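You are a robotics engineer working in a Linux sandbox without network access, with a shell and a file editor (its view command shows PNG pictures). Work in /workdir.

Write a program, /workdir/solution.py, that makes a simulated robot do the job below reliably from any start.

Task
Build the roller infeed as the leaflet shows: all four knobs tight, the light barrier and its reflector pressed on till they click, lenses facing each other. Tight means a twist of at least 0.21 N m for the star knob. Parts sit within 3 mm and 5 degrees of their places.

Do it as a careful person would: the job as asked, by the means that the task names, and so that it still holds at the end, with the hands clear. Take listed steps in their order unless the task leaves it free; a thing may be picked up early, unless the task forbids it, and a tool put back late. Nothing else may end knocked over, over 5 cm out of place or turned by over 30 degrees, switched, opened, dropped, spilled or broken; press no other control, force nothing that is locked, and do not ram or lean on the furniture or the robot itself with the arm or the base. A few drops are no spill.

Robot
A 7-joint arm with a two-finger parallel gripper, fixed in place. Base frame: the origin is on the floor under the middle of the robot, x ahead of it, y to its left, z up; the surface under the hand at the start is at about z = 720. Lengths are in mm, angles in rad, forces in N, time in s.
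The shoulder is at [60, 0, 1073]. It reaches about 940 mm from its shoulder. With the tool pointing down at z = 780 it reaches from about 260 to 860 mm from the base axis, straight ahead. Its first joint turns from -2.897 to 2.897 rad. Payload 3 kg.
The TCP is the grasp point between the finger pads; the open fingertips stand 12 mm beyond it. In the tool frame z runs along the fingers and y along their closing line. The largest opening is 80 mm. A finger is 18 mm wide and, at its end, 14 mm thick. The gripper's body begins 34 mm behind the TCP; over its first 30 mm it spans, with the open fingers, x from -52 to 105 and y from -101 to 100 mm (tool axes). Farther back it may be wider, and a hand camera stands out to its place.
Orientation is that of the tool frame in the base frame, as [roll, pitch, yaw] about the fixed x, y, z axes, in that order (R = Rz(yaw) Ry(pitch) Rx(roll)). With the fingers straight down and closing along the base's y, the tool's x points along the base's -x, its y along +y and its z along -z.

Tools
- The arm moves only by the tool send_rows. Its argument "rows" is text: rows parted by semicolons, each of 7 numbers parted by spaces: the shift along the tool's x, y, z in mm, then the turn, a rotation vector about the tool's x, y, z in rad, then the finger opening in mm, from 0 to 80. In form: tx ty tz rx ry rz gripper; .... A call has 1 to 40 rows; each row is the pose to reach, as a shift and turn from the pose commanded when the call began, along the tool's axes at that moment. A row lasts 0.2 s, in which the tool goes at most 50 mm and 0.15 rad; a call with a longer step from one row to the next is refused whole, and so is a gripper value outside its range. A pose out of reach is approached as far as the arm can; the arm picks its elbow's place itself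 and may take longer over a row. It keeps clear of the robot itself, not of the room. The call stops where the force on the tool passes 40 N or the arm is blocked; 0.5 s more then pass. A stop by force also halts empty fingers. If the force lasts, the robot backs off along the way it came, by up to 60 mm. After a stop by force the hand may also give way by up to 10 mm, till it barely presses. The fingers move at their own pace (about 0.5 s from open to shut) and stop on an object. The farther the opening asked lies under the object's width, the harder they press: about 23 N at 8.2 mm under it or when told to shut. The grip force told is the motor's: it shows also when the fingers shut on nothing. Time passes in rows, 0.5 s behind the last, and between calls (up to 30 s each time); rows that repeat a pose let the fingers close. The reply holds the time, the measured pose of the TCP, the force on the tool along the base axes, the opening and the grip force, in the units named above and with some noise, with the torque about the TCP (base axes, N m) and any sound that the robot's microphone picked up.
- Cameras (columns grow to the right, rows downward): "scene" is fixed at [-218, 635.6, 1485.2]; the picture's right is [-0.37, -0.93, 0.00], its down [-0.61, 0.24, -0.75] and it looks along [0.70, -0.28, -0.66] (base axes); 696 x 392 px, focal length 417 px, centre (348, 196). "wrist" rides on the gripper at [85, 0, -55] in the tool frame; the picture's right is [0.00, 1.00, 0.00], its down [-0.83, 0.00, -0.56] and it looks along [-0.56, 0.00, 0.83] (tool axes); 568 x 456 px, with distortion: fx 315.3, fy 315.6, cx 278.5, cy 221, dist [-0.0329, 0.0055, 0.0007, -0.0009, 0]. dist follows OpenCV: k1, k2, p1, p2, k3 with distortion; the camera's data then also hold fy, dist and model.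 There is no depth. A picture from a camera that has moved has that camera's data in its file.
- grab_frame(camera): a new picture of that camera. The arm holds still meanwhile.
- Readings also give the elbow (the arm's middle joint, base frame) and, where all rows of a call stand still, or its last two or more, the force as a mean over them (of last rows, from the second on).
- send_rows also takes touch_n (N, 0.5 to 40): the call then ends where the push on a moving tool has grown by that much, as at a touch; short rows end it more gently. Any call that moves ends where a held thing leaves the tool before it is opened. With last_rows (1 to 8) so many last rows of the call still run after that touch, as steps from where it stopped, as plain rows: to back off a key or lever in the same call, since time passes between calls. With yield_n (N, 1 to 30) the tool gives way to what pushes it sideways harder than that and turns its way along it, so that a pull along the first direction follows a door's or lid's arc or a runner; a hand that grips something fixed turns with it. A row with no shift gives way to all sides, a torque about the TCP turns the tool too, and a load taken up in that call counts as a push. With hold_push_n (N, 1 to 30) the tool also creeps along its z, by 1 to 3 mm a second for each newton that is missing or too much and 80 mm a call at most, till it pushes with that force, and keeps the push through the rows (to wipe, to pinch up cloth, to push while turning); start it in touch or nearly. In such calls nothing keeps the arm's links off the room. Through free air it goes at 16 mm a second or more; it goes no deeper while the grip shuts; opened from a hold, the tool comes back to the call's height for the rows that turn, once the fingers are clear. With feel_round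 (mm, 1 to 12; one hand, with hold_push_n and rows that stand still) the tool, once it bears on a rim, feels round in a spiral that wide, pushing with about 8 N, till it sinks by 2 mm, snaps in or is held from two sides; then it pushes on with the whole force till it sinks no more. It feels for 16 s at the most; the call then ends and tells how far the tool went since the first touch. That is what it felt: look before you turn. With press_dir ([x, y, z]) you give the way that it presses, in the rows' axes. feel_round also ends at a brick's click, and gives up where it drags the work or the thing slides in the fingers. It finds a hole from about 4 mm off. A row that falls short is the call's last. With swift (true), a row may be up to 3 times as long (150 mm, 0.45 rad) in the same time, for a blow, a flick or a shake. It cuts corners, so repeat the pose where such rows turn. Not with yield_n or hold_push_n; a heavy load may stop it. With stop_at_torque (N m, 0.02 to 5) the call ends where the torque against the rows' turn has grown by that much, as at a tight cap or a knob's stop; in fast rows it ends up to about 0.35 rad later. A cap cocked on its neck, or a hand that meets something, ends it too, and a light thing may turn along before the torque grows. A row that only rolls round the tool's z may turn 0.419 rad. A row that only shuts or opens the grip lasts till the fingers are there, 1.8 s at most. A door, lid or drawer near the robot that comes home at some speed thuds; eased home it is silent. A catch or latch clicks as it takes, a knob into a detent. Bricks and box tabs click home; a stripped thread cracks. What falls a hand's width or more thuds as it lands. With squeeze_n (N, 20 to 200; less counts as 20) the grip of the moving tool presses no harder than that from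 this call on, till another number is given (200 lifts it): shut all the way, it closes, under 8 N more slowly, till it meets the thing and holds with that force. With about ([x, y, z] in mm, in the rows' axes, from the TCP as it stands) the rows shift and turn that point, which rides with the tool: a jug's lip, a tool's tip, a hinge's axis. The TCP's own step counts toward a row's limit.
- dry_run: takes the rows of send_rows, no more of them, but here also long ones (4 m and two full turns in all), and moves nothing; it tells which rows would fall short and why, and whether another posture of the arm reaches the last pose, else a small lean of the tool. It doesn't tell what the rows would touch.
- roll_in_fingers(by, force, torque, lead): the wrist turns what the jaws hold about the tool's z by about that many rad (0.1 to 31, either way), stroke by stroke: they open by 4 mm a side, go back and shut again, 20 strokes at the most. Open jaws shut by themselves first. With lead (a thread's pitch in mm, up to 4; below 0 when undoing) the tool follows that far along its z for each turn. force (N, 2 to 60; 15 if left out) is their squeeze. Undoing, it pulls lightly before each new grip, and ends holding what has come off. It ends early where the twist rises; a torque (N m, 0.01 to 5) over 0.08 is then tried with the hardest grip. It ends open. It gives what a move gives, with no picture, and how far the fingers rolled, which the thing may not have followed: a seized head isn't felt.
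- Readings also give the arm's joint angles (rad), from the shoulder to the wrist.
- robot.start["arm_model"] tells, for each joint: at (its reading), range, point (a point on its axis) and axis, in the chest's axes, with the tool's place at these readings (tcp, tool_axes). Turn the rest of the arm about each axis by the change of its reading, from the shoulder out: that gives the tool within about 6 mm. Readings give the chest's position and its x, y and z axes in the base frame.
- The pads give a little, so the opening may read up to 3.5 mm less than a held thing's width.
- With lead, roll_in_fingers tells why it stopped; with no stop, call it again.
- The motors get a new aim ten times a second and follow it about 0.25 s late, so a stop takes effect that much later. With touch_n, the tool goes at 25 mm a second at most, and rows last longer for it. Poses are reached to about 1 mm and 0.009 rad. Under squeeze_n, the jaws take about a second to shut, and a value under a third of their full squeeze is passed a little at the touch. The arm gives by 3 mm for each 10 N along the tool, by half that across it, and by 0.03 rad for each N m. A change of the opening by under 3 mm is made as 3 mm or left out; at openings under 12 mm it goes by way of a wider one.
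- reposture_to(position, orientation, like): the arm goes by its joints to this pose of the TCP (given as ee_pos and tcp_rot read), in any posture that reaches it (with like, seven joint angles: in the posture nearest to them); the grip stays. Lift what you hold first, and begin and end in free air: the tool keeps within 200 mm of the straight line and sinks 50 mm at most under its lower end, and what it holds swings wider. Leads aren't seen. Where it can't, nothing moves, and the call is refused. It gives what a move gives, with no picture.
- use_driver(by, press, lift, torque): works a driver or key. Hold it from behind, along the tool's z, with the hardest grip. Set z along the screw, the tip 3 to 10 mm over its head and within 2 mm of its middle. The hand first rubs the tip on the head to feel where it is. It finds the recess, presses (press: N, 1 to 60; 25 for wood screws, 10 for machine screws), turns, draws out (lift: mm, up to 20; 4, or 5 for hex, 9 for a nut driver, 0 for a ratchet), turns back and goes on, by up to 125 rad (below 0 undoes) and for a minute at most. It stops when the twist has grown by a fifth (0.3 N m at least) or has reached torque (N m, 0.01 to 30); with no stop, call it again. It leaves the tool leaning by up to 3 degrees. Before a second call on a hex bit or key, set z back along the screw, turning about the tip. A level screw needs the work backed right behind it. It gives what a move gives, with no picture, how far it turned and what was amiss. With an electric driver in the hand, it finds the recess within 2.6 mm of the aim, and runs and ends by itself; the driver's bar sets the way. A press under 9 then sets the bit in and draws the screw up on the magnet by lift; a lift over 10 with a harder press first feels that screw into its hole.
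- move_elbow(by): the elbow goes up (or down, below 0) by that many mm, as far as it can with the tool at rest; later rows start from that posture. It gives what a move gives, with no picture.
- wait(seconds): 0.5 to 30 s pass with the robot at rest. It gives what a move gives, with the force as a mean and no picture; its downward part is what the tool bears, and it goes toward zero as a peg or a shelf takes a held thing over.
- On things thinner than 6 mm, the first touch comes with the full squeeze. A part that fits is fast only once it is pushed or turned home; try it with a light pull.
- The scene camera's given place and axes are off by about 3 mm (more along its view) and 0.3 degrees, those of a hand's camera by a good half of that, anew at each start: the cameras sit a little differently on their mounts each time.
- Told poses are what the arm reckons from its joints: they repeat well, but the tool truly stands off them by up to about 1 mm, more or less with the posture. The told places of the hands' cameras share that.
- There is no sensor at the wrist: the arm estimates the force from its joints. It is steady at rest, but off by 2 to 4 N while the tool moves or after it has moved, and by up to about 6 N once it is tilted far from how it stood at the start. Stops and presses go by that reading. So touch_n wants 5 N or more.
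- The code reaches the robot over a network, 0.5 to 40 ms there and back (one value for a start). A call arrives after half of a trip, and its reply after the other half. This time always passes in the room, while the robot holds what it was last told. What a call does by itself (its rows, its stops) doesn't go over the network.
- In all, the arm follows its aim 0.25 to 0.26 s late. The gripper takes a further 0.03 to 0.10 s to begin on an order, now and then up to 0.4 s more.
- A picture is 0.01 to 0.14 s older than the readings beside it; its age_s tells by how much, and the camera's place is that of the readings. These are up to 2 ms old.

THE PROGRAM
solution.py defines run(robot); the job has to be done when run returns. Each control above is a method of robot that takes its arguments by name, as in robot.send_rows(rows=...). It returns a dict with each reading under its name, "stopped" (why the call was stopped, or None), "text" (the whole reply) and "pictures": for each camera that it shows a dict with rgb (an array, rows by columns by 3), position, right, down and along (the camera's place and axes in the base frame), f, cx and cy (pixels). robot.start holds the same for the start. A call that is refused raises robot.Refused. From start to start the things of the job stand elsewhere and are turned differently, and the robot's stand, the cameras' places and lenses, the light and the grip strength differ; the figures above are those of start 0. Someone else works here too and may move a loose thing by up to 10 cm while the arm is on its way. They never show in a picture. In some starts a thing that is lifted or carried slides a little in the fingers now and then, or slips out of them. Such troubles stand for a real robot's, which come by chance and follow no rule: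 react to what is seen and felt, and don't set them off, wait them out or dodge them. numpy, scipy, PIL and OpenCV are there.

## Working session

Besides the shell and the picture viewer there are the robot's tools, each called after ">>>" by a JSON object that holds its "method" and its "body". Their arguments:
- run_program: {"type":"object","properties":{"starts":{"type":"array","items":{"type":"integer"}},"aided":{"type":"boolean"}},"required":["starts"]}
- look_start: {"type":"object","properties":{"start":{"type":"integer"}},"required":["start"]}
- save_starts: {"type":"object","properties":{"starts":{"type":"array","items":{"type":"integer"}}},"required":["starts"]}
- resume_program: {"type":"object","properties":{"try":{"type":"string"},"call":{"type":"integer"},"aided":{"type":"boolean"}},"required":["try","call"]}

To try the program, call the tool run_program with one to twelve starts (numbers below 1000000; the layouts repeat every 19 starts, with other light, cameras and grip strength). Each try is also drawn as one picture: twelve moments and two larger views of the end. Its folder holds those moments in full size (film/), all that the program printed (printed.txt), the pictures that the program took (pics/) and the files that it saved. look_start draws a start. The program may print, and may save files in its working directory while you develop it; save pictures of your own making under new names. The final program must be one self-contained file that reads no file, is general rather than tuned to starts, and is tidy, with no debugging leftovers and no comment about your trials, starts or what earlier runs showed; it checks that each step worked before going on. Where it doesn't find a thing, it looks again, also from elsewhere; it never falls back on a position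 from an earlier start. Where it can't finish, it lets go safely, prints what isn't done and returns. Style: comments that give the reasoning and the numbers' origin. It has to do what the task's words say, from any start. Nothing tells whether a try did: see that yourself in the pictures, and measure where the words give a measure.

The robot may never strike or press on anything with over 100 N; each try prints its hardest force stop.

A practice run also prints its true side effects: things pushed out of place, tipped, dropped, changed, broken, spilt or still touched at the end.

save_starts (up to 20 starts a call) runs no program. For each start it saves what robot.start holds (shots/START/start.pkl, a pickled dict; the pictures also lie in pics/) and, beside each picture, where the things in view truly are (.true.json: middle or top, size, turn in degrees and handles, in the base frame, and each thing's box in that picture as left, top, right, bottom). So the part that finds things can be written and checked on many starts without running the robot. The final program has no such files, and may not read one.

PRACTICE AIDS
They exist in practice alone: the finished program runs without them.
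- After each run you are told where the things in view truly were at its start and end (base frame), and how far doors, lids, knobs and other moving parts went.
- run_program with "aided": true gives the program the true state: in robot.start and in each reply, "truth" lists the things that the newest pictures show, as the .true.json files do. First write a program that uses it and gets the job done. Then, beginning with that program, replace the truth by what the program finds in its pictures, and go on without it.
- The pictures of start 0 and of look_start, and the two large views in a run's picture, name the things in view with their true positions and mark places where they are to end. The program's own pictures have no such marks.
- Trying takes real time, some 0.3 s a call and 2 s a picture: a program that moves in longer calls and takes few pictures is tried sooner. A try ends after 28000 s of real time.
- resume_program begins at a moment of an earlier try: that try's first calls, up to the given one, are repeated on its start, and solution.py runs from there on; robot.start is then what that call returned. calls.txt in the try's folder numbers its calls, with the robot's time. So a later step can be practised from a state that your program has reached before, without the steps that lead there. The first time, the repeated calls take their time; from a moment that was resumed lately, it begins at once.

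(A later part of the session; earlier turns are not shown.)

```bash
cd /workdir; cat src/10_head.py src/20_shapes.py src/25_parts.py
```

```text
import collections
import contextlib
import functools
import itertools

import cv2
import numpy as np
from scipy import ndimage
from scipy.spatial.transform import Rotation


class Setback(Exception):
    """A step went wrong in a way that a new look and a new try may mend."""


# ---------------------------------------------------------------------------
# Poses: 4 x 4 matrices, lengths in mm.
# ---------------------------------------------------------------------------

X, Y, Z = np.eye(3)
QUARTER, HALF = np.pi / 2, np.pi  # of a turn
TABLE = 720.0  # height of the bench top, from the task
SHOULDER = np.array([60.0, 0.0, 1073.0])  # from the task


def unit(v):
    v = np.asarray(v, float)
    return v / np.maximum(np.linalg.norm(v, axis=-1, keepdims=True), 1e-9)


def pose(place=(0, 0, 0), axes=np.eye(3)):
    T = np.eye(4)
    T[:3, :3], T[:3, 3] = axes, place
    return T


def shift(x=0.0, y=0.0, z=0.0):
    return pose((x, y, z))


def turn(vector):
    return pose(axes=Rotation.from_rotvec(np.asarray(vector, float)).as_matrix())


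def turn_of(T):
    return Rotation.from_matrix(T[:3, :3]).as_rotvec()


def inverse(T):
    return pose(-T[:3, :3].T @ T[:3, 3], T[:3, :3].T)


def apply(T, points):
    return np.asarray(points, float) @ T[:3, :3].T + T[:3, 3]


def nudge(six):
    """The small move given by a shift and a rotation vector."""
    return shift(*six[:3]) @ turn(six[3:])


def six_of(T):
    return np.r_[T[:3, 3], turn_of(T)]


def turned_about(T, point, vector):
    """T after a turn about a point, both given in the base frame."""
    return shift(*point) @ turn(vector) @ shift(*-np.asarray(point)) @ T


def bearing(v):
    return float(np.arctan2(v[1], v[0]))


def wrap(angle):
    return (angle + np.pi) % (2 * np.pi) - np.pi


def angle_between(a, b):
    return float(np.arccos(np.clip(unit(a) @ unit(b), -1, 1)))


def spaced(a, b, pitch):
    """Even steps from a to b, both included, none longer than the pitch."""
    return np.linspace(a, b, int(np.ceil(np.linalg.norm(np.subtract(b, a)) / pitch)) + 1)


def level(T):
    """The pose on the bench top under T, with T's heading."""
    return shift(T[0, 3], T[1, 3], TABLE) @ turn(Z * bearing(T[:3, 0]))


def cross2(a, b):
    return a[..., 0] * b[..., 1] - a[..., 1] * b[..., 0]


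# ---------------------------------------------------------------------------
# Shapes. Every part is a few prisms, which give its edges, outline and bulk.
# ---------------------------------------------------------------------------

ALONG = {"z": np.eye(4),                         # outline in (x, y)
         "x": pose(axes=np.c_[Y, Z, X]),         # outline in (y, z)
         "y": pose(axes=np.c_[Z, X, Y])}         # outline in (z, x)


class Prism:
    """An outline drawn out from lo to hi along one of the part's axes.

    `edges` names those worth fitting: the "lo" rim, the "hi" rim and the "side" edges.
    A prism that isn't `solid` (a hole's rim) hides nothing.
    """

    def __init__(self, outline, lo, hi, along="z", edges="lo hi side", solid=True):
        xy = np.asarray(outline, float)
        if cross2(xy, np.roll(xy, -1, 0)).sum() < 0:
            xy = xy[::-1]
        self.xy, self.run = xy, np.roll(xy, -1, 0) - xy
        self.lo, self.hi, self.solid, self.T = lo, hi, solid, ALONG[along]
        count, axes = len(xy), self.T[:3, :3]
        self.low, self.high = (np.c_[xy, np.full(count, h)] @ axes.T for h in (lo, hi))
        side = unit(np.c_[self.run[:, 1], -self.run[:, 0], np.zeros(count)]) @ axes.T
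        up, before = np.tile(axes[:, 2], (count, 1)), np.roll(side, 1, 0)
        # Facets that meet at under 45 degrees stand for a curve: they show only as its outline.
        sharp = (side * before).sum(1) < 0.7
        always = np.ones(count, bool)
        kinds = {"lo": (self.low, np.roll(self.low, -1, 0), side, -up, always),
                 "hi": (self.high, np.roll(self.high, -1, 0), side, up, always),
                 "side": (self.low, self.high, side, before, sharp)}
        self.edges = [kinds[name] for name in edges.split()]

    def covers(self, xy):
        """Whether points lie within the outline (by counting crossings)."""
        rise = xy[:, None, 1] - self.xy[:, 1]
        share = rise / np.where(self.run[:, 1] == 0, 1e-12, self.run[:, 1])
        spans = (rise < 0) != (rise < self.run[:, 1])
        return (spans & (xy[:, None, 0] < self.xy[:, 0] + share * self.run[:, 0])).sum(1) % 2 == 1

    def hides(self, points, eye):
        """Whether the prism stands between the points and the eye."""
        p, d = points @ self.T[:3, :3], (eye - points) @ self.T[:3, :3]
        to = self.xy - p[:, None, :2]
        slant = cross2(d[:, None, :2], self.run) + 1e-12
        t, share = cross2(to, self.run) / slant, cross2(to, d[:, None, :2]) / slant
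        height = p[:, None, 2] + t * d[:, None, 2]
        hit = ((t > 0) & (t < 1) & (share >= 0) & (share <= 1)
               & (height > self.lo) & (height < self.hi)).any(1)
        for cap in (self.lo, self.hi):
            t = (cap - p[:, 2]) / (d[:, 2] + 1e-12)
            hit |= (t > 0) & (t < 1) & self.covers(p[:, :2] + t[:, None] * d[:, :2])
        return hit

    def distance(self, points):
        """Distance from the prism's surface, below zero inside."""
        p = points @ self.T[:3, :3]
        to = p[:, None, :2] - self.xy
        share = np.clip((to * self.run).sum(2) / (self.run ** 2).sum(1), 0, 1)
        across = np.linalg.norm(to - share[..., None] * self.run, axis=2).min(1)
        across = np.where(self.covers(p[:, :2]), -across, across)
        along = np.maximum(self.lo - p[:, 2], p[:, 2] - self.hi)
        outside = np.hypot(np.maximum(across, 0), np.maximum(along, 0))
        return outside + np.minimum(np.maximum(across, along), 0)

    def skin(self, pitch):
        """Points all over the surface, no farther apart than the pitch."""
        rim = np.vstack([spaced(a, a + run, pitch)[:-1] for a, run in zip(self.xy, self.run)])
        cap = np.array(list(itertools.product(*(spaced(a.min(), a.max(), pitch) for a in self.xy.T))))
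        cap = cap[self.covers(cap)]
        layers = [*((rim, h) for h in spaced(self.lo, self.hi, pitch)), (cap, self.lo), (cap, self.hi)]
        return apply(self.T, np.vstack([np.c_[xy, np.full(len(xy), h)] for xy, h in layers]))


def rectangle(a0, a1, b0, b1):
    return [(a0, b0), (a1, b0), (a1, b1), (a0, b1)]


def circle(radius, a=0.0, b=0.0, facets=36):
    angle = np.arange(facets) * 2 * np.pi / facets
    return np.c_[a + radius * np.cos(angle), b + radius * np.sin(angle)]


def box(x0, x1, y0, y1, z0, z1, **options):
    return Prism(rectangle(x0, x1, y0, y1), z0, z1, **options)


class Shape:
    """A part's prisms and the name of its colour (see COLOURS)."""

    def __init__(self, colour, *prisms, middle=None):
        self.colour = colour
        self.solids = [p for p in prisms if p.solid]
        self.corners = np.vstack([np.r_[p.low, p.high] for p in self.solids])
        self.middle = (self.corners.min(0) + self.corners.max(0)) / 2 if middle is None else np.array(middle)
        self.radius = np.linalg.norm(self.corners - self.middle, axis=1).max()
        groups = [group for p in prisms for group in p.edges]
        self.edges = [np.concatenate(column) for column in zip(*groups)]

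    def hides(self, points, eye):
        hit = np.zeros(len(points), bool)
        ray = unit(eye - points)
        near = np.linalg.norm(np.cross(self.middle - points, ray), axis=1) < self.radius
        for prism in self.solids if near.any() else ():
            hit[near] |= prism.hides(points[near], eye)
        return hit

    def distance(self, points):
        return np.min([p.distance(points) for p in self.solids], axis=0)

    def apart(self, T, U):
        """How far the shape at T sticks out of the shape at U."""
        return self.distance(apply(inverse(U) @ T, self.corners[::len(self.corners) // 48 + 1])).max()

    def overlaps(self, T, other, U, share=0.12):
        """Whether the shape at T has that share of its bulk in common with another at U."""
        points = apply(inverse(U) @ T, self.probes[0])
        near = ((points > other.corners.min(0) - 1) & (points < other.corners.max(0) + 1)).all(1)
        return near.mean() > share and (other.distance(points[near]) < 0.5).sum() > share * len(points)

    @functools.cache
    def skin(self, pitch):
        return np.vstack([p.skin(pitch) for p in self.solids])

    def probes(self):
        """Random points in the shape and in a shell round it, to compare with what is seen."""
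        low, high = self.corners.min(0) - 8, self.corners.max(0) + 8
        points = np.random.default_rng(0).uniform(low, high, (6000, 3))
        distance = self.distance(points)
        return points[distance < -0.5][:80], points[(distance > 3) & (distance < 8)][:160]

    def edge_points(self, eye, step):
        """Points on the edges that the eye sees, with each edge's direction and outward side."""
        a, b, one, other, sharp = self.edges
        sees_one, sees_other = (((eye - a) * n).sum(1) > 0 for n in (one, other))
        keep = (sees_one != sees_other) | (sees_one & sharp)
        a, run, out = a[keep], (b - a)[keep], unit(one + other)[keep]
        # Even spacing along all the edges, end to end.
        length = np.linalg.norm(run, axis=1)
        ends = np.cumsum(length)
        at = np.arange(step / 2, ends[-1], step) if len(ends) else np.zeros(0)
        k = np.searchsorted(ends, at)
        back = ends[k] - at
        points = a[k] + run[k] * (1 - back / length[k])[:, None]
        # Corners are rounded in the pictures: stay off the ends of straight edges.
        margin = np.where(length[k] > 5, np.minimum(step / 2, length[k] / 4), 0)
        good = (back >= margin) & (length[k] - back >= margin)
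        good &= ~self.hides(points + 0.15 * out[k], eye)
        return points[good], unit(run[k])[good], out[k][good]


def hidden(points, eye, things):
    """Which points lie behind one of these (shape, pose)."""
    hit = np.zeros(len(points), bool)
    for shape, T in things:
        back = inverse(T)
        hit |= shape.hides(apply(back, points), apply(back, eye))
    return hit


class Assembly:
    """Several (shape, pose) whose edges are fitted as one shape's. The first carries the others."""

    def __init__(self, members):
        self.members, self.middle, self.probes = members, members[0][0].middle, members[0][0].probes

    def edge_points(self, eye, step):
        found = []
        for k, (shape, T) in enumerate(self.members):
            points, run, out = shape.edge_points(apply(inverse(T), eye), step)
            points, run, out = apply(T, points), run @ T[:3, :3].T, out @ T[:3, :3].T
            seen = ~hidden(points + 0.6 * out, eye, self.members[:k] + self.members[k + 1:])
            found.append((points[seen], run[seen], out[seen]))
        return map(np.concatenate, zip(*found))


# ---------------------------------------------------------------------------
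# The kit. Its sizes come from fitting these shapes to close wrist pictures;
# where each part goes is what the leaflet shows.
# ---------------------------------------------------------------------------

# The frame: origin on the bench under its middle, x toward the end stop, -y the label's side.
BEAM_TOP = 46.0
SLOTS = -133.0 + 47.0 * np.arange(6)
GROOVE = 141.0
STUDS = [(x, y) for y in (77.0, -77.0) for x in (-109.5, 31.5)]
PEG_X, PEG_Y = 118.0, 79.0  # the square peg is at -y, the flat one at +y
LENS_HEIGHT = 29.0  # over the foot of the light barrier and of the reflector


def frame_shape():
    inner, outer, end, notch_end = 58.1, 89.75, 154.85, 67.55
    beam = [(end, inner), (end, outer), (-end, outer), (-end, inner)]
    for x, half in [*((x, 4.75) for x in SLOTS), (GROOVE, 3.7)]:
        beam += [(x - half, inner), (x - half, notch_end), (x + half, notch_end), (x + half, inner)]
    beams = [Prism(np.array(beam) * [1, side], 0, BEAM_TOP, edges="hi") for side in (1, -1)]
    bars = [box(x - 15, x + 15, -inner, inner, 0, 10, edges="") for x in (-130, 0, 135)]
    studs = [Prism(circle(3, x, y, 12), BEAM_TOP, BEAM_TOP + 10.5, edges="") for x, y in STUDS]
    pegs = [box(PEG_X - a, PEG_X + a, y - b, y + b, BEAM_TOP, BEAM_TOP + 11, edges="")
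            for y, a, b in ((-PEG_Y, 4.6, 4.6), (PEG_Y, 9, 2.5))]
    return Shape("metal", *beams, *bars, *studs, *pegs)


FRAME = frame_shape()

# How a part can lie on the bench, and how often it must then be set down anew before the hand
# can take it the way that it is mounted.
Rest = collections.namedtuple("Rest", "pose stops")
# The middle between the pads, the line along which the jaws close, the width there, a cost for
# choosing it, by how much the TCP may stay short of that middle, and whether the part keeps from
# drooping. The fingertips must get well past the middle of what is round.
Pinch = collections.namedtuple("Pinch", "point across width cost shorts firm", defaults=[range(0, 13, 2), True])


class Kind:
    """A kind of part. Its own z points up once it is mounted.

    rests:  (rotation vector, stops) for each way to lie, and optionally the height of what it lies on
    twins:  rotation vectors that leave the part as it is
    alike:  more that leave only its outline as it is
    double: a move that leaves its outline so nearly as it is that only a close look tells
    lean:   how far the tool may lean while it mounts the part
    rise:   how far over its seat the part is clear of the frame
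    slants: angles by which the jaws may come askew, to reach farther; the part tips to meet the pads
    """

    def __init__(self, name, count, shape, rests, pinches, lean, rise, twins=(), alike=(), double=None, slants=()):
        self.name, self.count, self.shape, self.lean, self.rise = name, count, shape, lean, rise
        self.double = double
        self.slants = [0, *slants, *(-angle for angle in slants)]
        self.pinches = [Pinch(*p) for p in pinches]
        self.twins = [turned_about(np.eye(4), shape.middle, v) for v in (0 * Z, *twins)]
        self.alike = self.twins + [turned_about(np.eye(4), shape.middle, v) for v in alike]
        self.rests, self.looks = [], []
        for vector, stops, *raised in rests:
            T = turn(vector) @ shift(*-shape.middle)
            T = shift(z=sum(raised) - apply(T, shape.corners)[:, 2].min()) @ T
            if not raised:
                self.rests.append(Rest(T, stops))
            if not any(np.allclose((T @ a)[2], U[2]) for a in self.alike for U in self.looks):
                self.looks.append(T)

    def snapped(self, T, tolerance=1):
        """The level ways to lie that are near T, the nearest first; then T itself.

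        A tolerance of 1 is what a fit may be off by: 0.1 rad of tilt, or 6 mm of height.
        """
        if self is ROLLER:  # its spin means nothing: take the one with x level
            across = unit(np.cross(T[:3, 1], Z))
            T = pose(T[:3, 3], np.c_[across, T[:3, 1], np.cross(across, T[:3, 1])])
        middle, near = apply(T, self.shape.middle), []
        for rest in {tuple((look @ a)[2].round(2)): look @ a for look in self.looks for a in self.alike}.values():
            up = T[:3, :3] @ rest[2, :3]
            tilt, drop = angle_between(up, Z), middle[2] - TABLE - apply(rest, self.shape.middle)[2]
            if (off := np.hypot(tilt / 0.1, drop / 6)) < tolerance:
                near.append((off, shift(z=-drop) @ turned_about(T, middle, unit(np.cross(up, Z)) * tilt)))
        return [U for _, U in sorted(near, key=lambda pair: pair[0])] + [T]


def star_outline():
    angle = np.arange(40) * 2 * np.pi / 40
    return (14.3 + 2.15 * np.cos(5 * angle))[:, None] * np.c_[-np.sin(angle), np.cos(angle)]


def sensor_kind(name, colour, width, depth):
    """A box that looks along its +y and has its socket in its foot."""
    return Kind(name, 1, Shape(colour, box(-width / 2, width / 2, -depth / 2, depth / 2, 0, 41.5)),
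                rests=[(0 * X, 0), *((QUARTER * v, 1) for v in (X, -X, Y, -Y)), (HALF * X, 2)],
                pinches=[*(((0, 0, z), across, w, cost + (z < 20))
                           for z in (33.5, 8) for across, w, cost in ((X, width, 0), (Y, depth, 0.5))),
                         ((0, 0, 20.75), Z, 41.5, 1)],
                lean=0.1, rise=11, alike=HALF * np.eye(3))


# Origin at its middle, y along the axle. On their board the rollers lie 6 mm higher, and the
# fingertips clear its ribs with the TCP 4 mm over the axle.
ROLLER = Kind("roller", 6,
              Shape("grey", Prism(circle(15), -51, 51, "y", "side"), Prism(circle(13.6), -52.4, 52.4, "y", "lo hi"),
                    Prism(circle(12.4), -55.3, 55.3, "y", "lo hi"), Prism(circle(3.9, facets=24), -66, 66, "y")),
              rests=[(0 * X, 0), (0 * X, 0, 6)],
              pinches=[*(((0, y, 0), X, 30, abs(y) / 30, (4, 6, 8)) for y in (0, 22, -22, 44, -44)),
                       *(((0, y, 0), X, 7.8, 6, (0, 2, 4, 6, 8), False) for y in (65, -65))],
              lean=0.6, rise=24, twins=[HALF * Z], slants=(0.15, 0.25, 0.33))
# The others have their origin under the middle of the face that they stand on when mounted.
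STOP = Kind("end stop", 1,
            Shape("yellow", Prism([(8.9, 56), (3, 56), (3, 66.6), (-3, 66.6), (-3, 56), (-8.9, 56), (-8.9, -56),
                                   (-3, -56), (-3, -66.6), (3, -66.6), (3, -56), (8.9, -56)], 0, 64.8)),
            rests=[(0 * X, 0), (QUARTER * X, 1), (QUARTER * Y, 2)],
            pinches=[*(((0, y, z), X, 17.8, abs(y) / 60) for y in (0, 22, -22, 44, -44) for z in (53, 12)),
                     *(((0, y, 32.5), Z, 66, 1, range(4, 17, 2)) for y in (0, 42, -42))],
            lean=0.6, rise=34, twins=HALF * np.eye(3), slants=(0.22, 0.44, 0.66))
# An angle along x with its upright flange at -y, and two holes for the studs.
RAIL = Kind("guide rail", 2,
            Shape("green", Prism([(-16, 0), (16, 0), (16, 3.7), (-12, 3.7), (-12, 27.9), (-16, 27.9)],
                                 -109.8, 109.8, "x"),
                  *(Prism(circle(3.8, x, 3, 16), 0, 3.7, edges="hi", solid=False) for x in (-70.7, 70.7))),
            rests=[(0 * X, 0), (QUARTER * X, np.inf)],  # from its flange it can only be tipped over
            pinches=[((x, *point), across, 4, abs(x) / 40) for x in (0, 30, -30, 85, -85)
                     for point, across in (((-14, 20), Y), ((8, 2), Z))],
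            lean=0.45, rise=11, slants=(0.22, 0.44), double=turned_about(np.eye(4), (0, -16, 0), HALF * unit(Y + Z)))
# It lies on two lobes of its star, level or with its stem on the bench too. Jaws that close
# square to a lobe meet it evenly from both sides.
KNOB = Kind("star knob", 4,
            Shape("black", Prism(circle(7.8), 0, 12, edges="lo side"), Prism(circle(7.4), 12, 28.8, edges="side"),
                  Prism(star_outline(), 28.8, 41.4), middle=(0, 0, 20.7)),
            rests=[(0 * X, 0), (QUARTER * X, 1), ((QUARTER - 0.21) * X, 1), (HALF * X, 2)],
            pinches=[*(((0, 0, z), turn(Z * k * HALF / 5)[:3, 0], width, cost, range(least, 9, 2))
                       for z, width, cost, least in ((35, 31, 0, 4), (8, 15.6, 1, 0)) for k in range(5)),
                     ((0, 0, 20.7), Z, 41.4, 1)],
            lean=0.1, rise=7, twins=[Z * k * 2 * HALF / 5 for k in range(1, 5)])
REFLECTOR = sensor_kind("reflector", "red", 25.7, 15.6)
BARRIER = sensor_kind("light barrier", "blue", 25.7, 19.5)
KINDS = (ROLLER, STOP, RAIL, KNOB, REFLECTOR, BARRIER)

# The seats in the frame's axes, in the leaflet's order. The rails' flanges face the rollers, and
# the lenses face each other.
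Seat = collections.namedtuple("Seat", "kind pose")
SEATS = [*(Seat(ROLLER, shift(x, 0, 37)) for x in SLOTS),
         Seat(STOP, shift(GROOVE, 0, 12)),
         Seat(RAIL, shift(-39, 74, BEAM_TOP)),
         Seat(RAIL, shift(-39, -74, BEAM_TOP) @ turn(HALF * Z)),
         *(Seat(KNOB, shift(x, y, BEAM_TOP + 4)) for x, y in STUDS),
         Seat(REFLECTOR, shift(PEG_X, PEG_Y, BEAM_TOP) @ turn(HALF * Z)),
         Seat(BARRIER, shift(PEG_X, -PEG_Y, BEAM_TOP))]
```

```bash
cd /workdir; cat src/30_vision.py src/35_search.py
```

```text
# ---------------------------------------------------------------------------
# Pictures: projection, colours, and fitting a shape's edges.
# ---------------------------------------------------------------------------

# Ranges of warmth, greenness and lightness (see hues), each taken from the bench top's. That
# cancels a camera's colour cast and exposure. Grey lies 0.3 below the bench in warmth.
COLOURS = {"bench": [((-0.13, 0.38), (-0.07, 0.07), (-0.9, 0.5))],  # with the rollers' board
           "grey": [((-0.55, -0.17), (-0.12, 0.05), (-9, 9))],
           "metal": [((-0.55, -0.2), (-0.12, 0.05), (-0.45, 9))],
           "black": [((-0.6, -0.06), (-0.15, 0.1), (-9, -0.45)),
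                     ((-0.6, 0.1), (-0.15, 0.1), (-9, -1.15)),  # too dark to have a hue
                     ((-0.55, -0.2), (-0.12, 0.05), (-9, -0.15))],  # with the lamp's sheen
           "green": [((-9, -0.12), (0.1, 9), (-9, 9))],
           "yellow": [((0.4, 9), (0.17, 9), (-9, 9))],
           "red": [((0.1, 9), (-9, -0.24), (-9, 9))],
           "blue": [((-9, -0.55), (-0.3, 0.12), (-9, 9))]}


def hues(rgb):
    """Warmth, greenness and lightness. As logarithms, the first two don't change in a shadow."""
    red, green, blue = np.log(cv2.GaussianBlur(rgb, (0, 0), 0.8) + 4).transpose(2, 0, 1)
    return np.dstack([red - blue, green - (red + blue) / 2, (red + green + blue) / 3])


class Camera:
    """What is learnt about a camera: how it truly sits on its mount, and how it shows the bench."""

    def __init__(self):
        self.mount, self.tint = np.eye(4), None

    def learn_tint(self, views):
        """The bench is the common colour that is 0.3 warmer than the common grey."""
        seen = np.concatenate([hues(v.rgb)[::3, ::3, :2].reshape(-1, 2) for v in views])
        counts, warmth = np.histogram(seen[np.abs(seen[:, 1]) < 0.12, 0], 150, (-0.5, 1))
        counts = ndimage.gaussian_filter1d(counts.astype(float), 3)
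        self.tint = np.array([warmth[30 + np.argmax(counts[30:] * counts[:-30])], 0])
        for width in (0.12, 0.06, 0.04):
            self.tint = np.median(seen[(np.abs(seen - self.tint) < (0.08, width)).all(1)], axis=0)


def told_pose(picture):
    """The camera's pose as the robot tells it; its axes come rounded."""
    axes = np.c_[picture["right"], picture["down"], picture["along"]]
    return pose(picture["position"], Rotation.from_matrix(axes).as_matrix())


class View:
    """One picture with its camera's pose and lens, and the hand's pose when it was taken."""

    def __init__(self, picture, camera, tool=None, blinds=()):
        self.rgb = np.asarray(picture["rgb"])[..., :3].astype(np.float32)
        self.size = np.array(self.rgb.shape[1::-1])
        self.focal = np.array([picture["f"], picture.get("fy", picture["f"])])
        self.centre = np.array([picture["cx"], picture["cy"]])
        self.dist = np.asarray(picture.get("dist", np.zeros(5)), float)
        self.told, self.camera, self.tool = told_pose(picture), camera, tool
        self.blinds = list(blinds)  # (shape, pose) of what rides in front of the lens
        red, green, blue = self.rgb.transpose(2, 0, 1)
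        # Brightness and two colour differences: linear in the pixels, so blur doesn't move an edge.
        self.tones = np.dstack([(red + green + blue) / 3, red - blue, green - (red + blue) / 2])
        self.shades = {}

    @property
    def pose(self):
        return self.told @ self.camera.mount

    @property
    def eye(self):
        return self.pose[:3, 3]

    def project(self, points):
        """Pixels of points in the base frame (OpenCV's distortion model)."""
        local = apply(inverse(self.pose), points)
        depth = np.maximum(local[..., 2], 1e-3)
        x, y = (local[..., 0] / depth).clip(-2, 2), (local[..., 1] / depth).clip(-2, 2)
        k1, k2, p1, p2, k3 = self.dist
        r2 = x * x + y * y
        gain = 1 + r2 * (k1 + r2 * (k2 + r2 * k3)) + 2 * (p1 * y + p2 * x)
        return np.stack([x * gain + p2 * r2, y * gain + p1 * r2], -1) * self.focal + self.centre

    def within(self, pixels, margin=3):
        return ((pixels >= margin) & (pixels <= self.size - 1 - margin)).all(-1)

    def hidden(self, points, others=()):
        return hidden(points, self.eye, [*self.blinds, *others])

    def outline(self, *things):
        """The mask that these (shape, pose) fill."""
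        mask = np.zeros(self.rgb.shape[:2], np.uint8)
        for shape, T in things:
            for prism in shape.solids:
                rims = self.project(apply(T, np.stack([prism.low, prism.high])))
                low, high = np.round(rims * 8).astype(np.int32)
                walls = np.stack([low, np.roll(low, -1, 0), np.roll(high, -1, 0), high], 1)
                for face in (low, high, *walls):
                    cv2.fillPoly(mask, [face], 1, shift=3)
        return mask

    def clear(self, others=()):
        """The mask of what is neither a finger nor one of these things."""
        return 1 - cv2.dilate(self.outline(*self.blinds, *others), np.ones((5, 5), np.uint8))

    def depths(self, things):
        """For each pixel, how far off the nearest of these (shape, pose) is, or else the arm's reach."""
        nearest = np.full(self.rgb.shape[:2], 5000, np.float32)
        for shape, T in things:
            points = apply(T, shape.skin(1.4))
            pixels = self.project(points)
            inside = self.within(pixels, 0)
            column, row = np.rint(pixels[inside]).astype(int).T
            np.minimum.at(nearest, (row, column), np.linalg.norm(points[inside] - self.eye, axis=1))
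        return cv2.erode(nearest, np.ones((5, 5), np.uint8))  # closes the gaps between the points

    def shade(self, colour):
        """For each pixel, from 0 to 1, how well it has this colour."""
        if colour not in self.shades:
            seen = hues(self.rgb) - np.r_[self.camera.tint, 0].astype(np.float32)
            bench = (np.abs(seen[..., :2]) < (0.08, 0.04)).all(2)
            seen[..., 2] -= np.median(seen[..., 2][bench] if bench.mean() > 0.01 else seen[..., 2])
            room = [(np.minimum(seen - low, high - seen) / np.float32([0.08, 0.04, 0.2])).min(2)
                    for low, high in np.float32(COLOURS[colour]).transpose(0, 2, 1)]
            self.shades[colour] = (0.5 + np.max(room, axis=0)).clip(0, 1)
        return self.shades[colour]

    def solid(self, colour):
        """Like shade, but a sensor's housing is taken as a whole, with its lens."""
        shade = self.shade(colour)
        if colour in ("red", "blue"):
            shade = shade.copy()
            for rim in cv2.findContours(np.uint8(shade > 0.5), cv2.RETR_EXTERNAL, cv2.CHAIN_APPROX_SIMPLE)[0]:
                cv2.fillConvexPoly(shade, cv2.convexHull(rim), 1)
        return shade


def sample(image, pixels):
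    """Bilinear values of an image at an array of pixel positions."""
    grid = np.asarray(pixels, np.float32)
    flat = grid.reshape(-1, 2)
    rows = np.resize(flat, (-(-len(flat) // 512), 512, 2))  # remap limits a row's length
    values = cv2.remap(image, rows[..., 0], rows[..., 1], cv2.INTER_LINEAR,
                       borderMode=cv2.BORDER_REPLICATE)
    return values.reshape(-1, *image.shape[2:])[:len(flat)].reshape(*grid.shape[:-1], *image.shape[2:])


def edge_matches(view, shape, T, reach, others=(), by_colour=False):
    """Searches across each visible edge of the shape for that edge in the picture.

    Returns the shape's points, the pixels found for them, the edges' normals in the picture,
    and how many points were tried.
    """
    eye = apply(inverse(T), view.eye)
    mm_per_pixel = max(np.linalg.norm(eye - shape.middle), 60) / view.focal[0]
    points, run, out = shape.edge_points(eye, 4 * mm_per_pixel)
    world = apply(T, points)
    pixels = view.project(world)
    keep = view.within(pixels, reach + 3)
    keep[keep] = ~view.hidden(apply(T, points + 0.6 * out)[keep], others)
    points, run, out, pixels = points[keep], run[keep], out[keep], pixels[keep]
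    if not len(points):
        return points, pixels, pixels, 0
    along = unit(view.project(apply(T, points + 0.1 * run)) - pixels)
    normal = along[:, ::-1] * [1, -1]
    outward = ((view.project(apply(T, points + 0.1 * out)) - pixels) * normal).sum(1)
    normal *= np.where(outward < 0, -1, 1)[:, None]
    steps = np.arange(-reach - 3, reach + 3.01, 0.5)
    grid = (pixels[:, None, None] + steps[None, :, None, None] * normal[:, None, None]
            + np.array([-1.0, 0, 1])[None, None, :, None] * along[:, None, None])
    if by_colour:
        # Only the outer outline counts: there the part's colour ends.
        rim = sample(view.outline((shape, T)).astype(np.float32), pixels + 2.5 * normal) < 0.3
        total = np.cumsum(sample(view.solid(shape.colour), grid).mean(2), axis=1)
        strength = (2 * total[:, 5:-7] - total[:, :-12] - total[:, 10:-2]) / 5 * rim[:, None]
        least, tried = 0.3, int(rim.sum())
    else:
        profile = sample(view.tones, grid).mean(2)
        strength = np.linalg.norm(profile[:, 8:-4] - profile[:, 4:-8], axis=2)
        least, tried = 6.0, len(points)  # grain leaves about 2 grey levels here
    steps = steps[6:-6]
    peak = np.zeros(strength.shape, bool)
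    peak[:, 1:-1] = (strength[:, 1:-1] >= strength[:, :-2]) & (strength[:, 1:-1] > strength[:, 2:])
    best = (strength * peak * np.exp(-0.5 * (steps / reach) ** 2)).argmax(1).clip(1, len(steps) - 2)
    row = np.arange(len(best))
    before, top, after = (strength[row, best + k] for k in (-1, 0, 1))
    offset = steps[best] + 0.25 * (after - before) / np.maximum(2 * top - before - after, 1e-6)
    good = peak[row, best] & (top > least)
    return points[good], (pixels + offset[:, None] * normal)[good], normal[good], tried


def settle(residuals, start, spread, scale):
    """Robust Gauss-Newton: least pixel residuals, with each unknown held to 0 +- its spread.

    Errors along one edge go together, so a point counts as if it were good to only 1 px.
    """
    x, spread = np.array(start, float), np.asarray(spread, float)
    probes = np.diag(np.minimum(spread, 1) * 1e-3)
    for _ in range(4):
        r = residuals(x)
        J = np.stack([(residuals(x + h) - r) / h.sum() for h in probes], 1)
        weight = 1 / (1 + (r / scale) ** 2) ** 2
        normal = J.T @ (J * weight[:, None]) + np.diag(spread ** -2)
        x -= np.linalg.solve(normal, J.T @ (weight * r) + x / spread ** 2)
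    return x


def misses(view, T, matches):
    points, pixels, normal, _ = matches
    return ((view.project(apply(T, points)) - pixels) * normal).sum(1)


# The rounds of a fit: how many pixels each searches across an edge, and whether by colour alone.
COARSE = ((16, True), (10, True), (5, True), (3, False), (2, False), (2, False))
FINE = ((6, False), (4, False), (3, False), (2, False), (2, False))
WIDE = ((10, False), *FINE)
Fit = collections.namedtuple("Fit", "pose share tried")


def fit(views, shape, T, spread, pivot=None, rounds=COARSE, others=()):
    """Fits a shape's pose to pictures, from the guess T.

    `spread` says how far the guess may be off (3 shifts, 3 turns) in the axes of `pivot`, by
    default the base's axes at the part's middle.
    """
    pivot = shift(*apply(T, shape.middle)) if pivot is None else pivot
    rest, x = inverse(pivot) @ T, np.zeros(6)
    views = [v for v in views if v.within(v.project(apply(T, shape.probes[1]))).any()]
    if not views:
        return Fit(T, 0.0, 0)

    def placed(x):
        return pivot @ nudge(x) @ rest

    for reach, by_colour in rounds:
        found = [edge_matches(v, shape, placed(x), reach, others, by_colour) for v in views]

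        def residuals(x):
            return np.concatenate([misses(v, placed(x), m) for v, m in zip(views, found)])

        x = settle(residuals, x, spread, 0.6 * reach)
    return agreement(views, shape, placed(x), others)


def agreement(views, shape, T, others=()):
    """The share of the shape's visible edge points that lie on an edge in the pictures, and their number."""
    found = [edge_matches(v, shape, T, 2, others) for v in views]
    tried = sum(m[3] for m in found)
    return Fit(T, sum((np.abs(misses(v, T, m)) < 0.9).sum() for v, m in zip(views, found)) / max(tried, 1), tried)


# ---------------------------------------------------------------------------
# Searching for a part whose pose isn't known.
# ---------------------------------------------------------------------------

class Volume:
    """A box of cells over the bench, each with the share of the views that show a colour there.

    A view says nothing about the cells behind a known thing, nor about those before one of that colour.
    """

    def __init__(self, views, colour, region, cell, known=()):
        self.origin, size = region
        self.cell, self.corner = cell, np.array([-size[0] / 2, -size[1] / 2, cell / 2])
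        self.count = (np.array(size) // cell).astype(int)
        points = apply(self.origin, self.corner + cell * np.indices(self.count).reshape(3, -1).T)
        votes, voters = np.zeros((2, len(points)))
        alike = [thing for thing in known if thing[0].colour in (colour, "metal" if colour == "grey" else colour)]
        for view in views:
            pixels = view.project(points)
            inside = view.within(pixels)
            if inside.any():
                shade, depth = sample(np.dstack([view.solid(colour), view.depths(known) * view.clear(alike)]),
                                      pixels[inside]).T
                shown = np.linalg.norm(points[inside] - view.eye, axis=1) < depth
                votes[inside] += shade * shown
                voters[inside] += shown
        # A cell that no view shows counts as half filled.
        self.filled = (((votes + 0.1) / (voters + 0.2)) ** 2).reshape(self.count)

    def peaks(self, height, most):
        """Places at that height which are fuller than their surroundings."""
        layer = self.filled[..., int(min(height // self.cell, self.count[2] - 1))]
        spot = ndimage.gaussian_filter(layer, 6 / self.cell) - ndimage.gaussian_filter(layer, 22 / self.cell)
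        found = np.argwhere((spot == ndimage.maximum_filter(spot, 5)) & (spot > 0.08))
        found = found[np.argsort(-spot[tuple(found.T)])[:most]]
        return np.c_[self.corner[:2] + self.cell * found, np.full(len(found), height)]

    def score(self, shape, axes, middles):
        """How full each pose of the shape is, less how full the shell round it is.

        The shell counts half, as the cells behind a part look full too.
        """
        means = []
        for probes in shape.probes:
            points = (probes - shape.middle) @ axes.transpose(0, 2, 1) + middles[:, None]
            index = np.rint((points - self.corner) / self.cell).astype(int).clip(0, self.count - 1)
            filled = self.filled[index[..., 0], index[..., 1], index[..., 2]]
            means.append(np.where(points[..., 2] > -2, filled, 0).mean(1))
        return means[0] - means[1] / 2

    def search(self, shape, rests, anchor=None):
        """Likely (score, pose) of a shape, the best first: lying in one of these ways or, with none, anyhow.

        Its anchor is tried on every peak at many turns. The best turn of each sector then climbs
        by steps along and about the shape's own axes.
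        """
        lever = shape.middle - (shape.probes[0].mean(0) if anchor is None else anchor)
        if rests:
            yaws = Rotation.from_rotvec(np.outer(np.radians(np.arange(0, 360, 7.5)), Z)).as_matrix()
            tries = [((yaws @ rest[:3, :3]).reshape(8, -1, 3, 3), place) for rest in rests
                     for place in self.peaks(apply(rest, shape.middle - lever)[2], 40)]
        else:
            jitter = Rotation.from_rotvec(np.random.default_rng(0).uniform(-0.7, 0.7, (16, 3))).as_matrix()
            sectors = Rotation.create_group("O").as_matrix()[:, None] @ jitter
            tries = [(sectors, place) for height in range(10, self.cell * self.count[2], 12)
                     for place in self.peaks(height, 5)]
        if not tries:
            return []
        axes, middles = [], []
        for sectors, place in tries:
            turns = sectors.reshape(-1, 3, 3)
            scores = self.score(shape, turns, place + turns @ lever).reshape(len(sectors), -1)
            axes += list(sectors[np.arange(len(sectors)), scores.argmax(1)])
            middles += [place] * len(sectors)
        axes = np.array(axes)
        middles = middles + axes @ lever
        scores = self.score(shape, axes, middles)
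        for size in np.geomspace(max(shape.radius / 3, 8), 1.5, 10):
            for move in np.r_[np.eye(6), -np.eye(6)] * size:
                shifts, turns = axes @ move[:3], axes @ move[3:] / shape.radius
                if rests:
                    shifts, turns = shifts * (X + Y), turns * Z
                k = np.flatnonzero(np.linalg.norm(shifts + turns * shape.radius, axis=1) > size / 2)
                if len(k):
                    tried = Rotation.from_rotvec(turns[k]).as_matrix() @ axes[k], middles[k] + shifts[k]
                    new = self.score(shape, *tried)
                    up = new > scores[k]
                    axes[k[up]], middles[k[up]], scores[k[up]] = tried[0][up], tried[1][up], new[up]
            keep = np.argsort(-scores)[:max(len(scores) * 2 // 3, 250)]
            axes, middles, scores = axes[keep], middles[keep], scores[keep]
        return [(score, self.origin @ pose(middle - turned @ shape.middle, turned))
                for score, turned, middle in zip(scores, axes, middles) if score > 0.25]


def rivals(shape, scored, places, ways):
    """Sorts poses into groups that claim the same place, each with its few different attitudes."""
    groups, tops = [], []
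    for score, T in scored:
        k = next((k for k, group in enumerate(groups) if shape.overlaps(T, shape, group[0])), None)
        if k is None and len(groups) < places:
            groups.append([T])
            tops.append(score)
        elif k is not None and len(groups[k]) < ways and score > 0.65 * tops[k]:
            moved = [shift(*apply(U, shape.middle) - apply(T, shape.middle)) @ T for U in groups[k]]
            if all(shape.apart(M, U) > min(0.09 * shape.radius, 4.5) for M, U in zip(moved, groups[k])):
                groups[k].append(T)
    return groups


LYING = (8, 8, 4, 0.01, 0.01, 0.3)  # how far a guess may be off for a part on the bench
ANYHOW = (8, 8, 8, 0.3, 0.3, 0.3)
# True fits put 0.7 to 1.0 of their edge points on an edge; look-alikes reach about 0.6. Less will
# do to bear out a pose that is known: some edges fade in a flat light, or against their own colour.
FAIR, GOOD, SURE = 0.45, 0.55, 0.7


def locate(views, kind, region, known, most, anyhow=False, hunches=()):
    """Up to so many fits of parts of this kind in the region, other than the known things.

    `hunches` are more groups of poses to try, for parts that their colour doesn't give away.
    """
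    shape, spread, found = kind.shape, ANYHOW if anyhow else LYING, []
    scored = Volume(views, shape.colour, region, 3 if anyhow else 4, known).search(shape, None if anyhow else kind.looks)
    for group, rounds in [*((group, COARSE) for group in rivals(shape, scored, most + 3, 12 if anyhow else 6)),
                          *((group, WIDE) for group in hunches)]:
        fits = [fit(views, shape, T, spread, rounds=rounds, others=known) for T in group]
        for vector in np.random.default_rng(0).normal(0, 0.2, (12 * anyhow, 3)):  # a near miss may be turned wrong
            best = max(fits, key=lambda f: f.share)
            if 0.4 < best.share < SURE:
                T = turned_about(best.pose, apply(best.pose, shape.middle), vector)
                fits.append(fit(views, shape, T, spread, others=known))
        fits = [f for f in fits if convincing(f, 2 * shape.radius) and credible(views, shape, f, known)]
        if fits:
            found.append(max(fits, key=lambda f: f.share))
        if sum(f.share > SURE for f in distinct(shape, found)) >= most:
            break
    return distinct(shape, found)[:most]


def convincing(found, least):
    """Whether a fit with at least so many points agrees better than it might by chance."""
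    return found.tried > least and found.share > GOOD + found.tried ** -0.5


def credible(views, shape, found, known, least=GOOD):
    """Whether a fit lies on edges, has the right colour and keeps out of the known things."""
    return (found.share > least and coloured(views, shape, found.pose, known) > 0.5
            and not any(shape.overlaps(found.pose, *thing, share=0.25) for thing in known))


def distinct(shape, fits):
    """The fits, the best first, without those that overlap a better one."""
    kept = []
    for f in sorted(fits, key=lambda f: -f.share):
        if not any(shape.overlaps(f.pose, shape, other.pose) for other in kept):
            kept.append(f)
    return kept


def coloured(views, shape, T, others=()):
    """The share of the shape's visible bulk that has its colour in the pictures."""
    points, seen = apply(T, shape.probes[0]), [np.zeros(1)]
    for view in views:
        pixels = view.project(points)
        shown = view.within(pixels) & ~view.hidden(points, others)
        if shown.any():
            seen.append(sample(view.solid(shape.colour), pixels[shown]))
    return np.concatenate(seen).mean()


def locate_frame(views, region, cell):
    """The frame's best fit. Its two ends differ only in the notches, so both are tried."""
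    poses = Volume(views, FRAME.colour, region, cell).search(FRAME, [np.eye(4)], anchor=np.array([0, 74, 30]))

    def best(guesses):
        return max((fit(views, FRAME, T, (15, 15, 1, 0.003, 0.003, 0.1), rounds=WIDE) for T in guesses),
                   key=lambda f: f.share ** 3 * f.tried)

    if not poses:
        raise Setback("nothing looks like the frame")
    rough = best(T for group in rivals(FRAME, poses, 4, 3) for T in group).pose
    return best(rough @ shift(x) @ turn(Z * a) for x in np.arange(-60, 61, 15) for a in (0, HALF))


def pushed_poses(views, assembly, T):
    """Poses within 11 cm of T on the bench at which the members of an assembly have their colours."""
    steps, yaws = np.arange(-110, 111, 5.0), np.arange(-4, 5) * 0.08
    shifts = np.stack(np.meshgrid(steps, steps, [0], indexing="ij"), -1)
    scores = np.zeros((len(yaws), len(steps), len(steps)))
    for (k, yaw), view, (shape, U) in itertools.product(enumerate(yaws), views, assembly.members):
        inner, shell = (apply(T @ turn(Z * yaw) @ U, probes[:40]) for probes in shape.probes)
        filled = [sample(view.solid(shape.colour), view.project(points + shifts)).mean(2) for points in (inner, shell)]
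        scores[k] += filled[0] - filled[1] / 2
    peaks = np.argwhere(scores == ndimage.maximum_filter(scores, 3))
    peaks = peaks[np.argsort(-scores[tuple(peaks.T)])[:6]]
    return [shift(steps[i], steps[j]) @ T @ turn(Z * yaws[k]) for k, i, j in peaks]


def calibrate(far, near, camera, frame):
    """Finds how the camera sits on its mount, together with the frame's pose, from views all round.

    The camera's spreads are the task's 3 mm and 0.3 degrees. The frame is held on the bench top, or
    its height would trade off against the camera's. The far views lead, as the same error is fewer
    pixels there.
    """
    def placed(x):
        camera.mount = nudge(x[6:])
        return level(frame) @ nudge(x[:6])

    def residuals(x):
        T = placed(x)
        return np.concatenate([misses(v, T, m) for v, m in zip(views, found)])

    spread = np.array([5, 5, 0.1, 0.003, 0.003, 0.02, 3, 3, 3, 0.005, 0.005, 0.005])
    for x in [0 * spread, *np.random.default_rng(0).normal(0, spread / 2, (8, 12))]:
        for views, reach in [*((far, r) for r in (8, 5, 3)), *((far + near, r) for r in (8, 5, 3, 2, 2))]:
            found = [edge_matches(v, FRAME, placed(x), reach) for v in views]
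            x = settle(residuals, x, spread, 0.6 * reach)
        # Only now are the notches sharp enough to be sure which end is which.
        best = max((agreement(near, FRAME, placed(x) @ turn(Z * a)) for a in (0, HALF)), key=lambda f: f.share)
        if best.share > 0.8:
            return best.pose
    raise Setback("the pictures of the frame don't agree")


def patch(view, T, centre, a, b, others):
    """Pixels of a small rectangle on a part's face, or None if the face is turned away or hidden."""
    steps = np.linspace(-1, 1, 5)
    points = apply(T, [centre + i * a + j * b for i in steps for j in steps])
    outward = T[:3, :3] @ unit(np.cross(a, b))
    pixels = view.project(points)
    facing = outward @ unit(view.eye - points[12])
    if facing > 0.35 and view.within(pixels).all() and not view.hidden(points + outward, others).any():
        return pixels
    return None


def marks_agree(view, kind, T, others):
    """Whether a picture bears out that a sensor's lens and socket are where this pose has them.

    The lens is the one spot that lacks the housing's colour. The socket is a shaded pit in its end.
    """
    depth, height = kind.shape.corners[:, 1:].max(0)
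    for side, z in itertools.product((1, -1), (LENS_HEIGHT, height - LENS_HEIGHT)):
        pixels = patch(view, T, np.array([0, side * depth, z]), 4 * Z * side, 5 * X, others)
        if pixels is not None:
            if (sample(view.shade(kind.shape.colour), pixels).mean() < 0.5) != (side > 0 and z == LENS_HEIGHT):
                return False
    for side, z in ((-1, 0), (1, height)):
        parts = [patch(view, T, np.array([0, y, z]), 3.5 * X * side, w * Y, others)
                 for y, w in ((0, 1.5), (depth - 2.2, 0.6), (2.2 - depth, 0.6))]
        if all(p is not None for p in parts):
            middle, *rim = (np.log(sample(view.rgb.max(2), p).mean() + 4) for p in parts)
            if (abs(middle - np.mean(rim)) > 0.12) != (side < 0):
                return False
    return True
```

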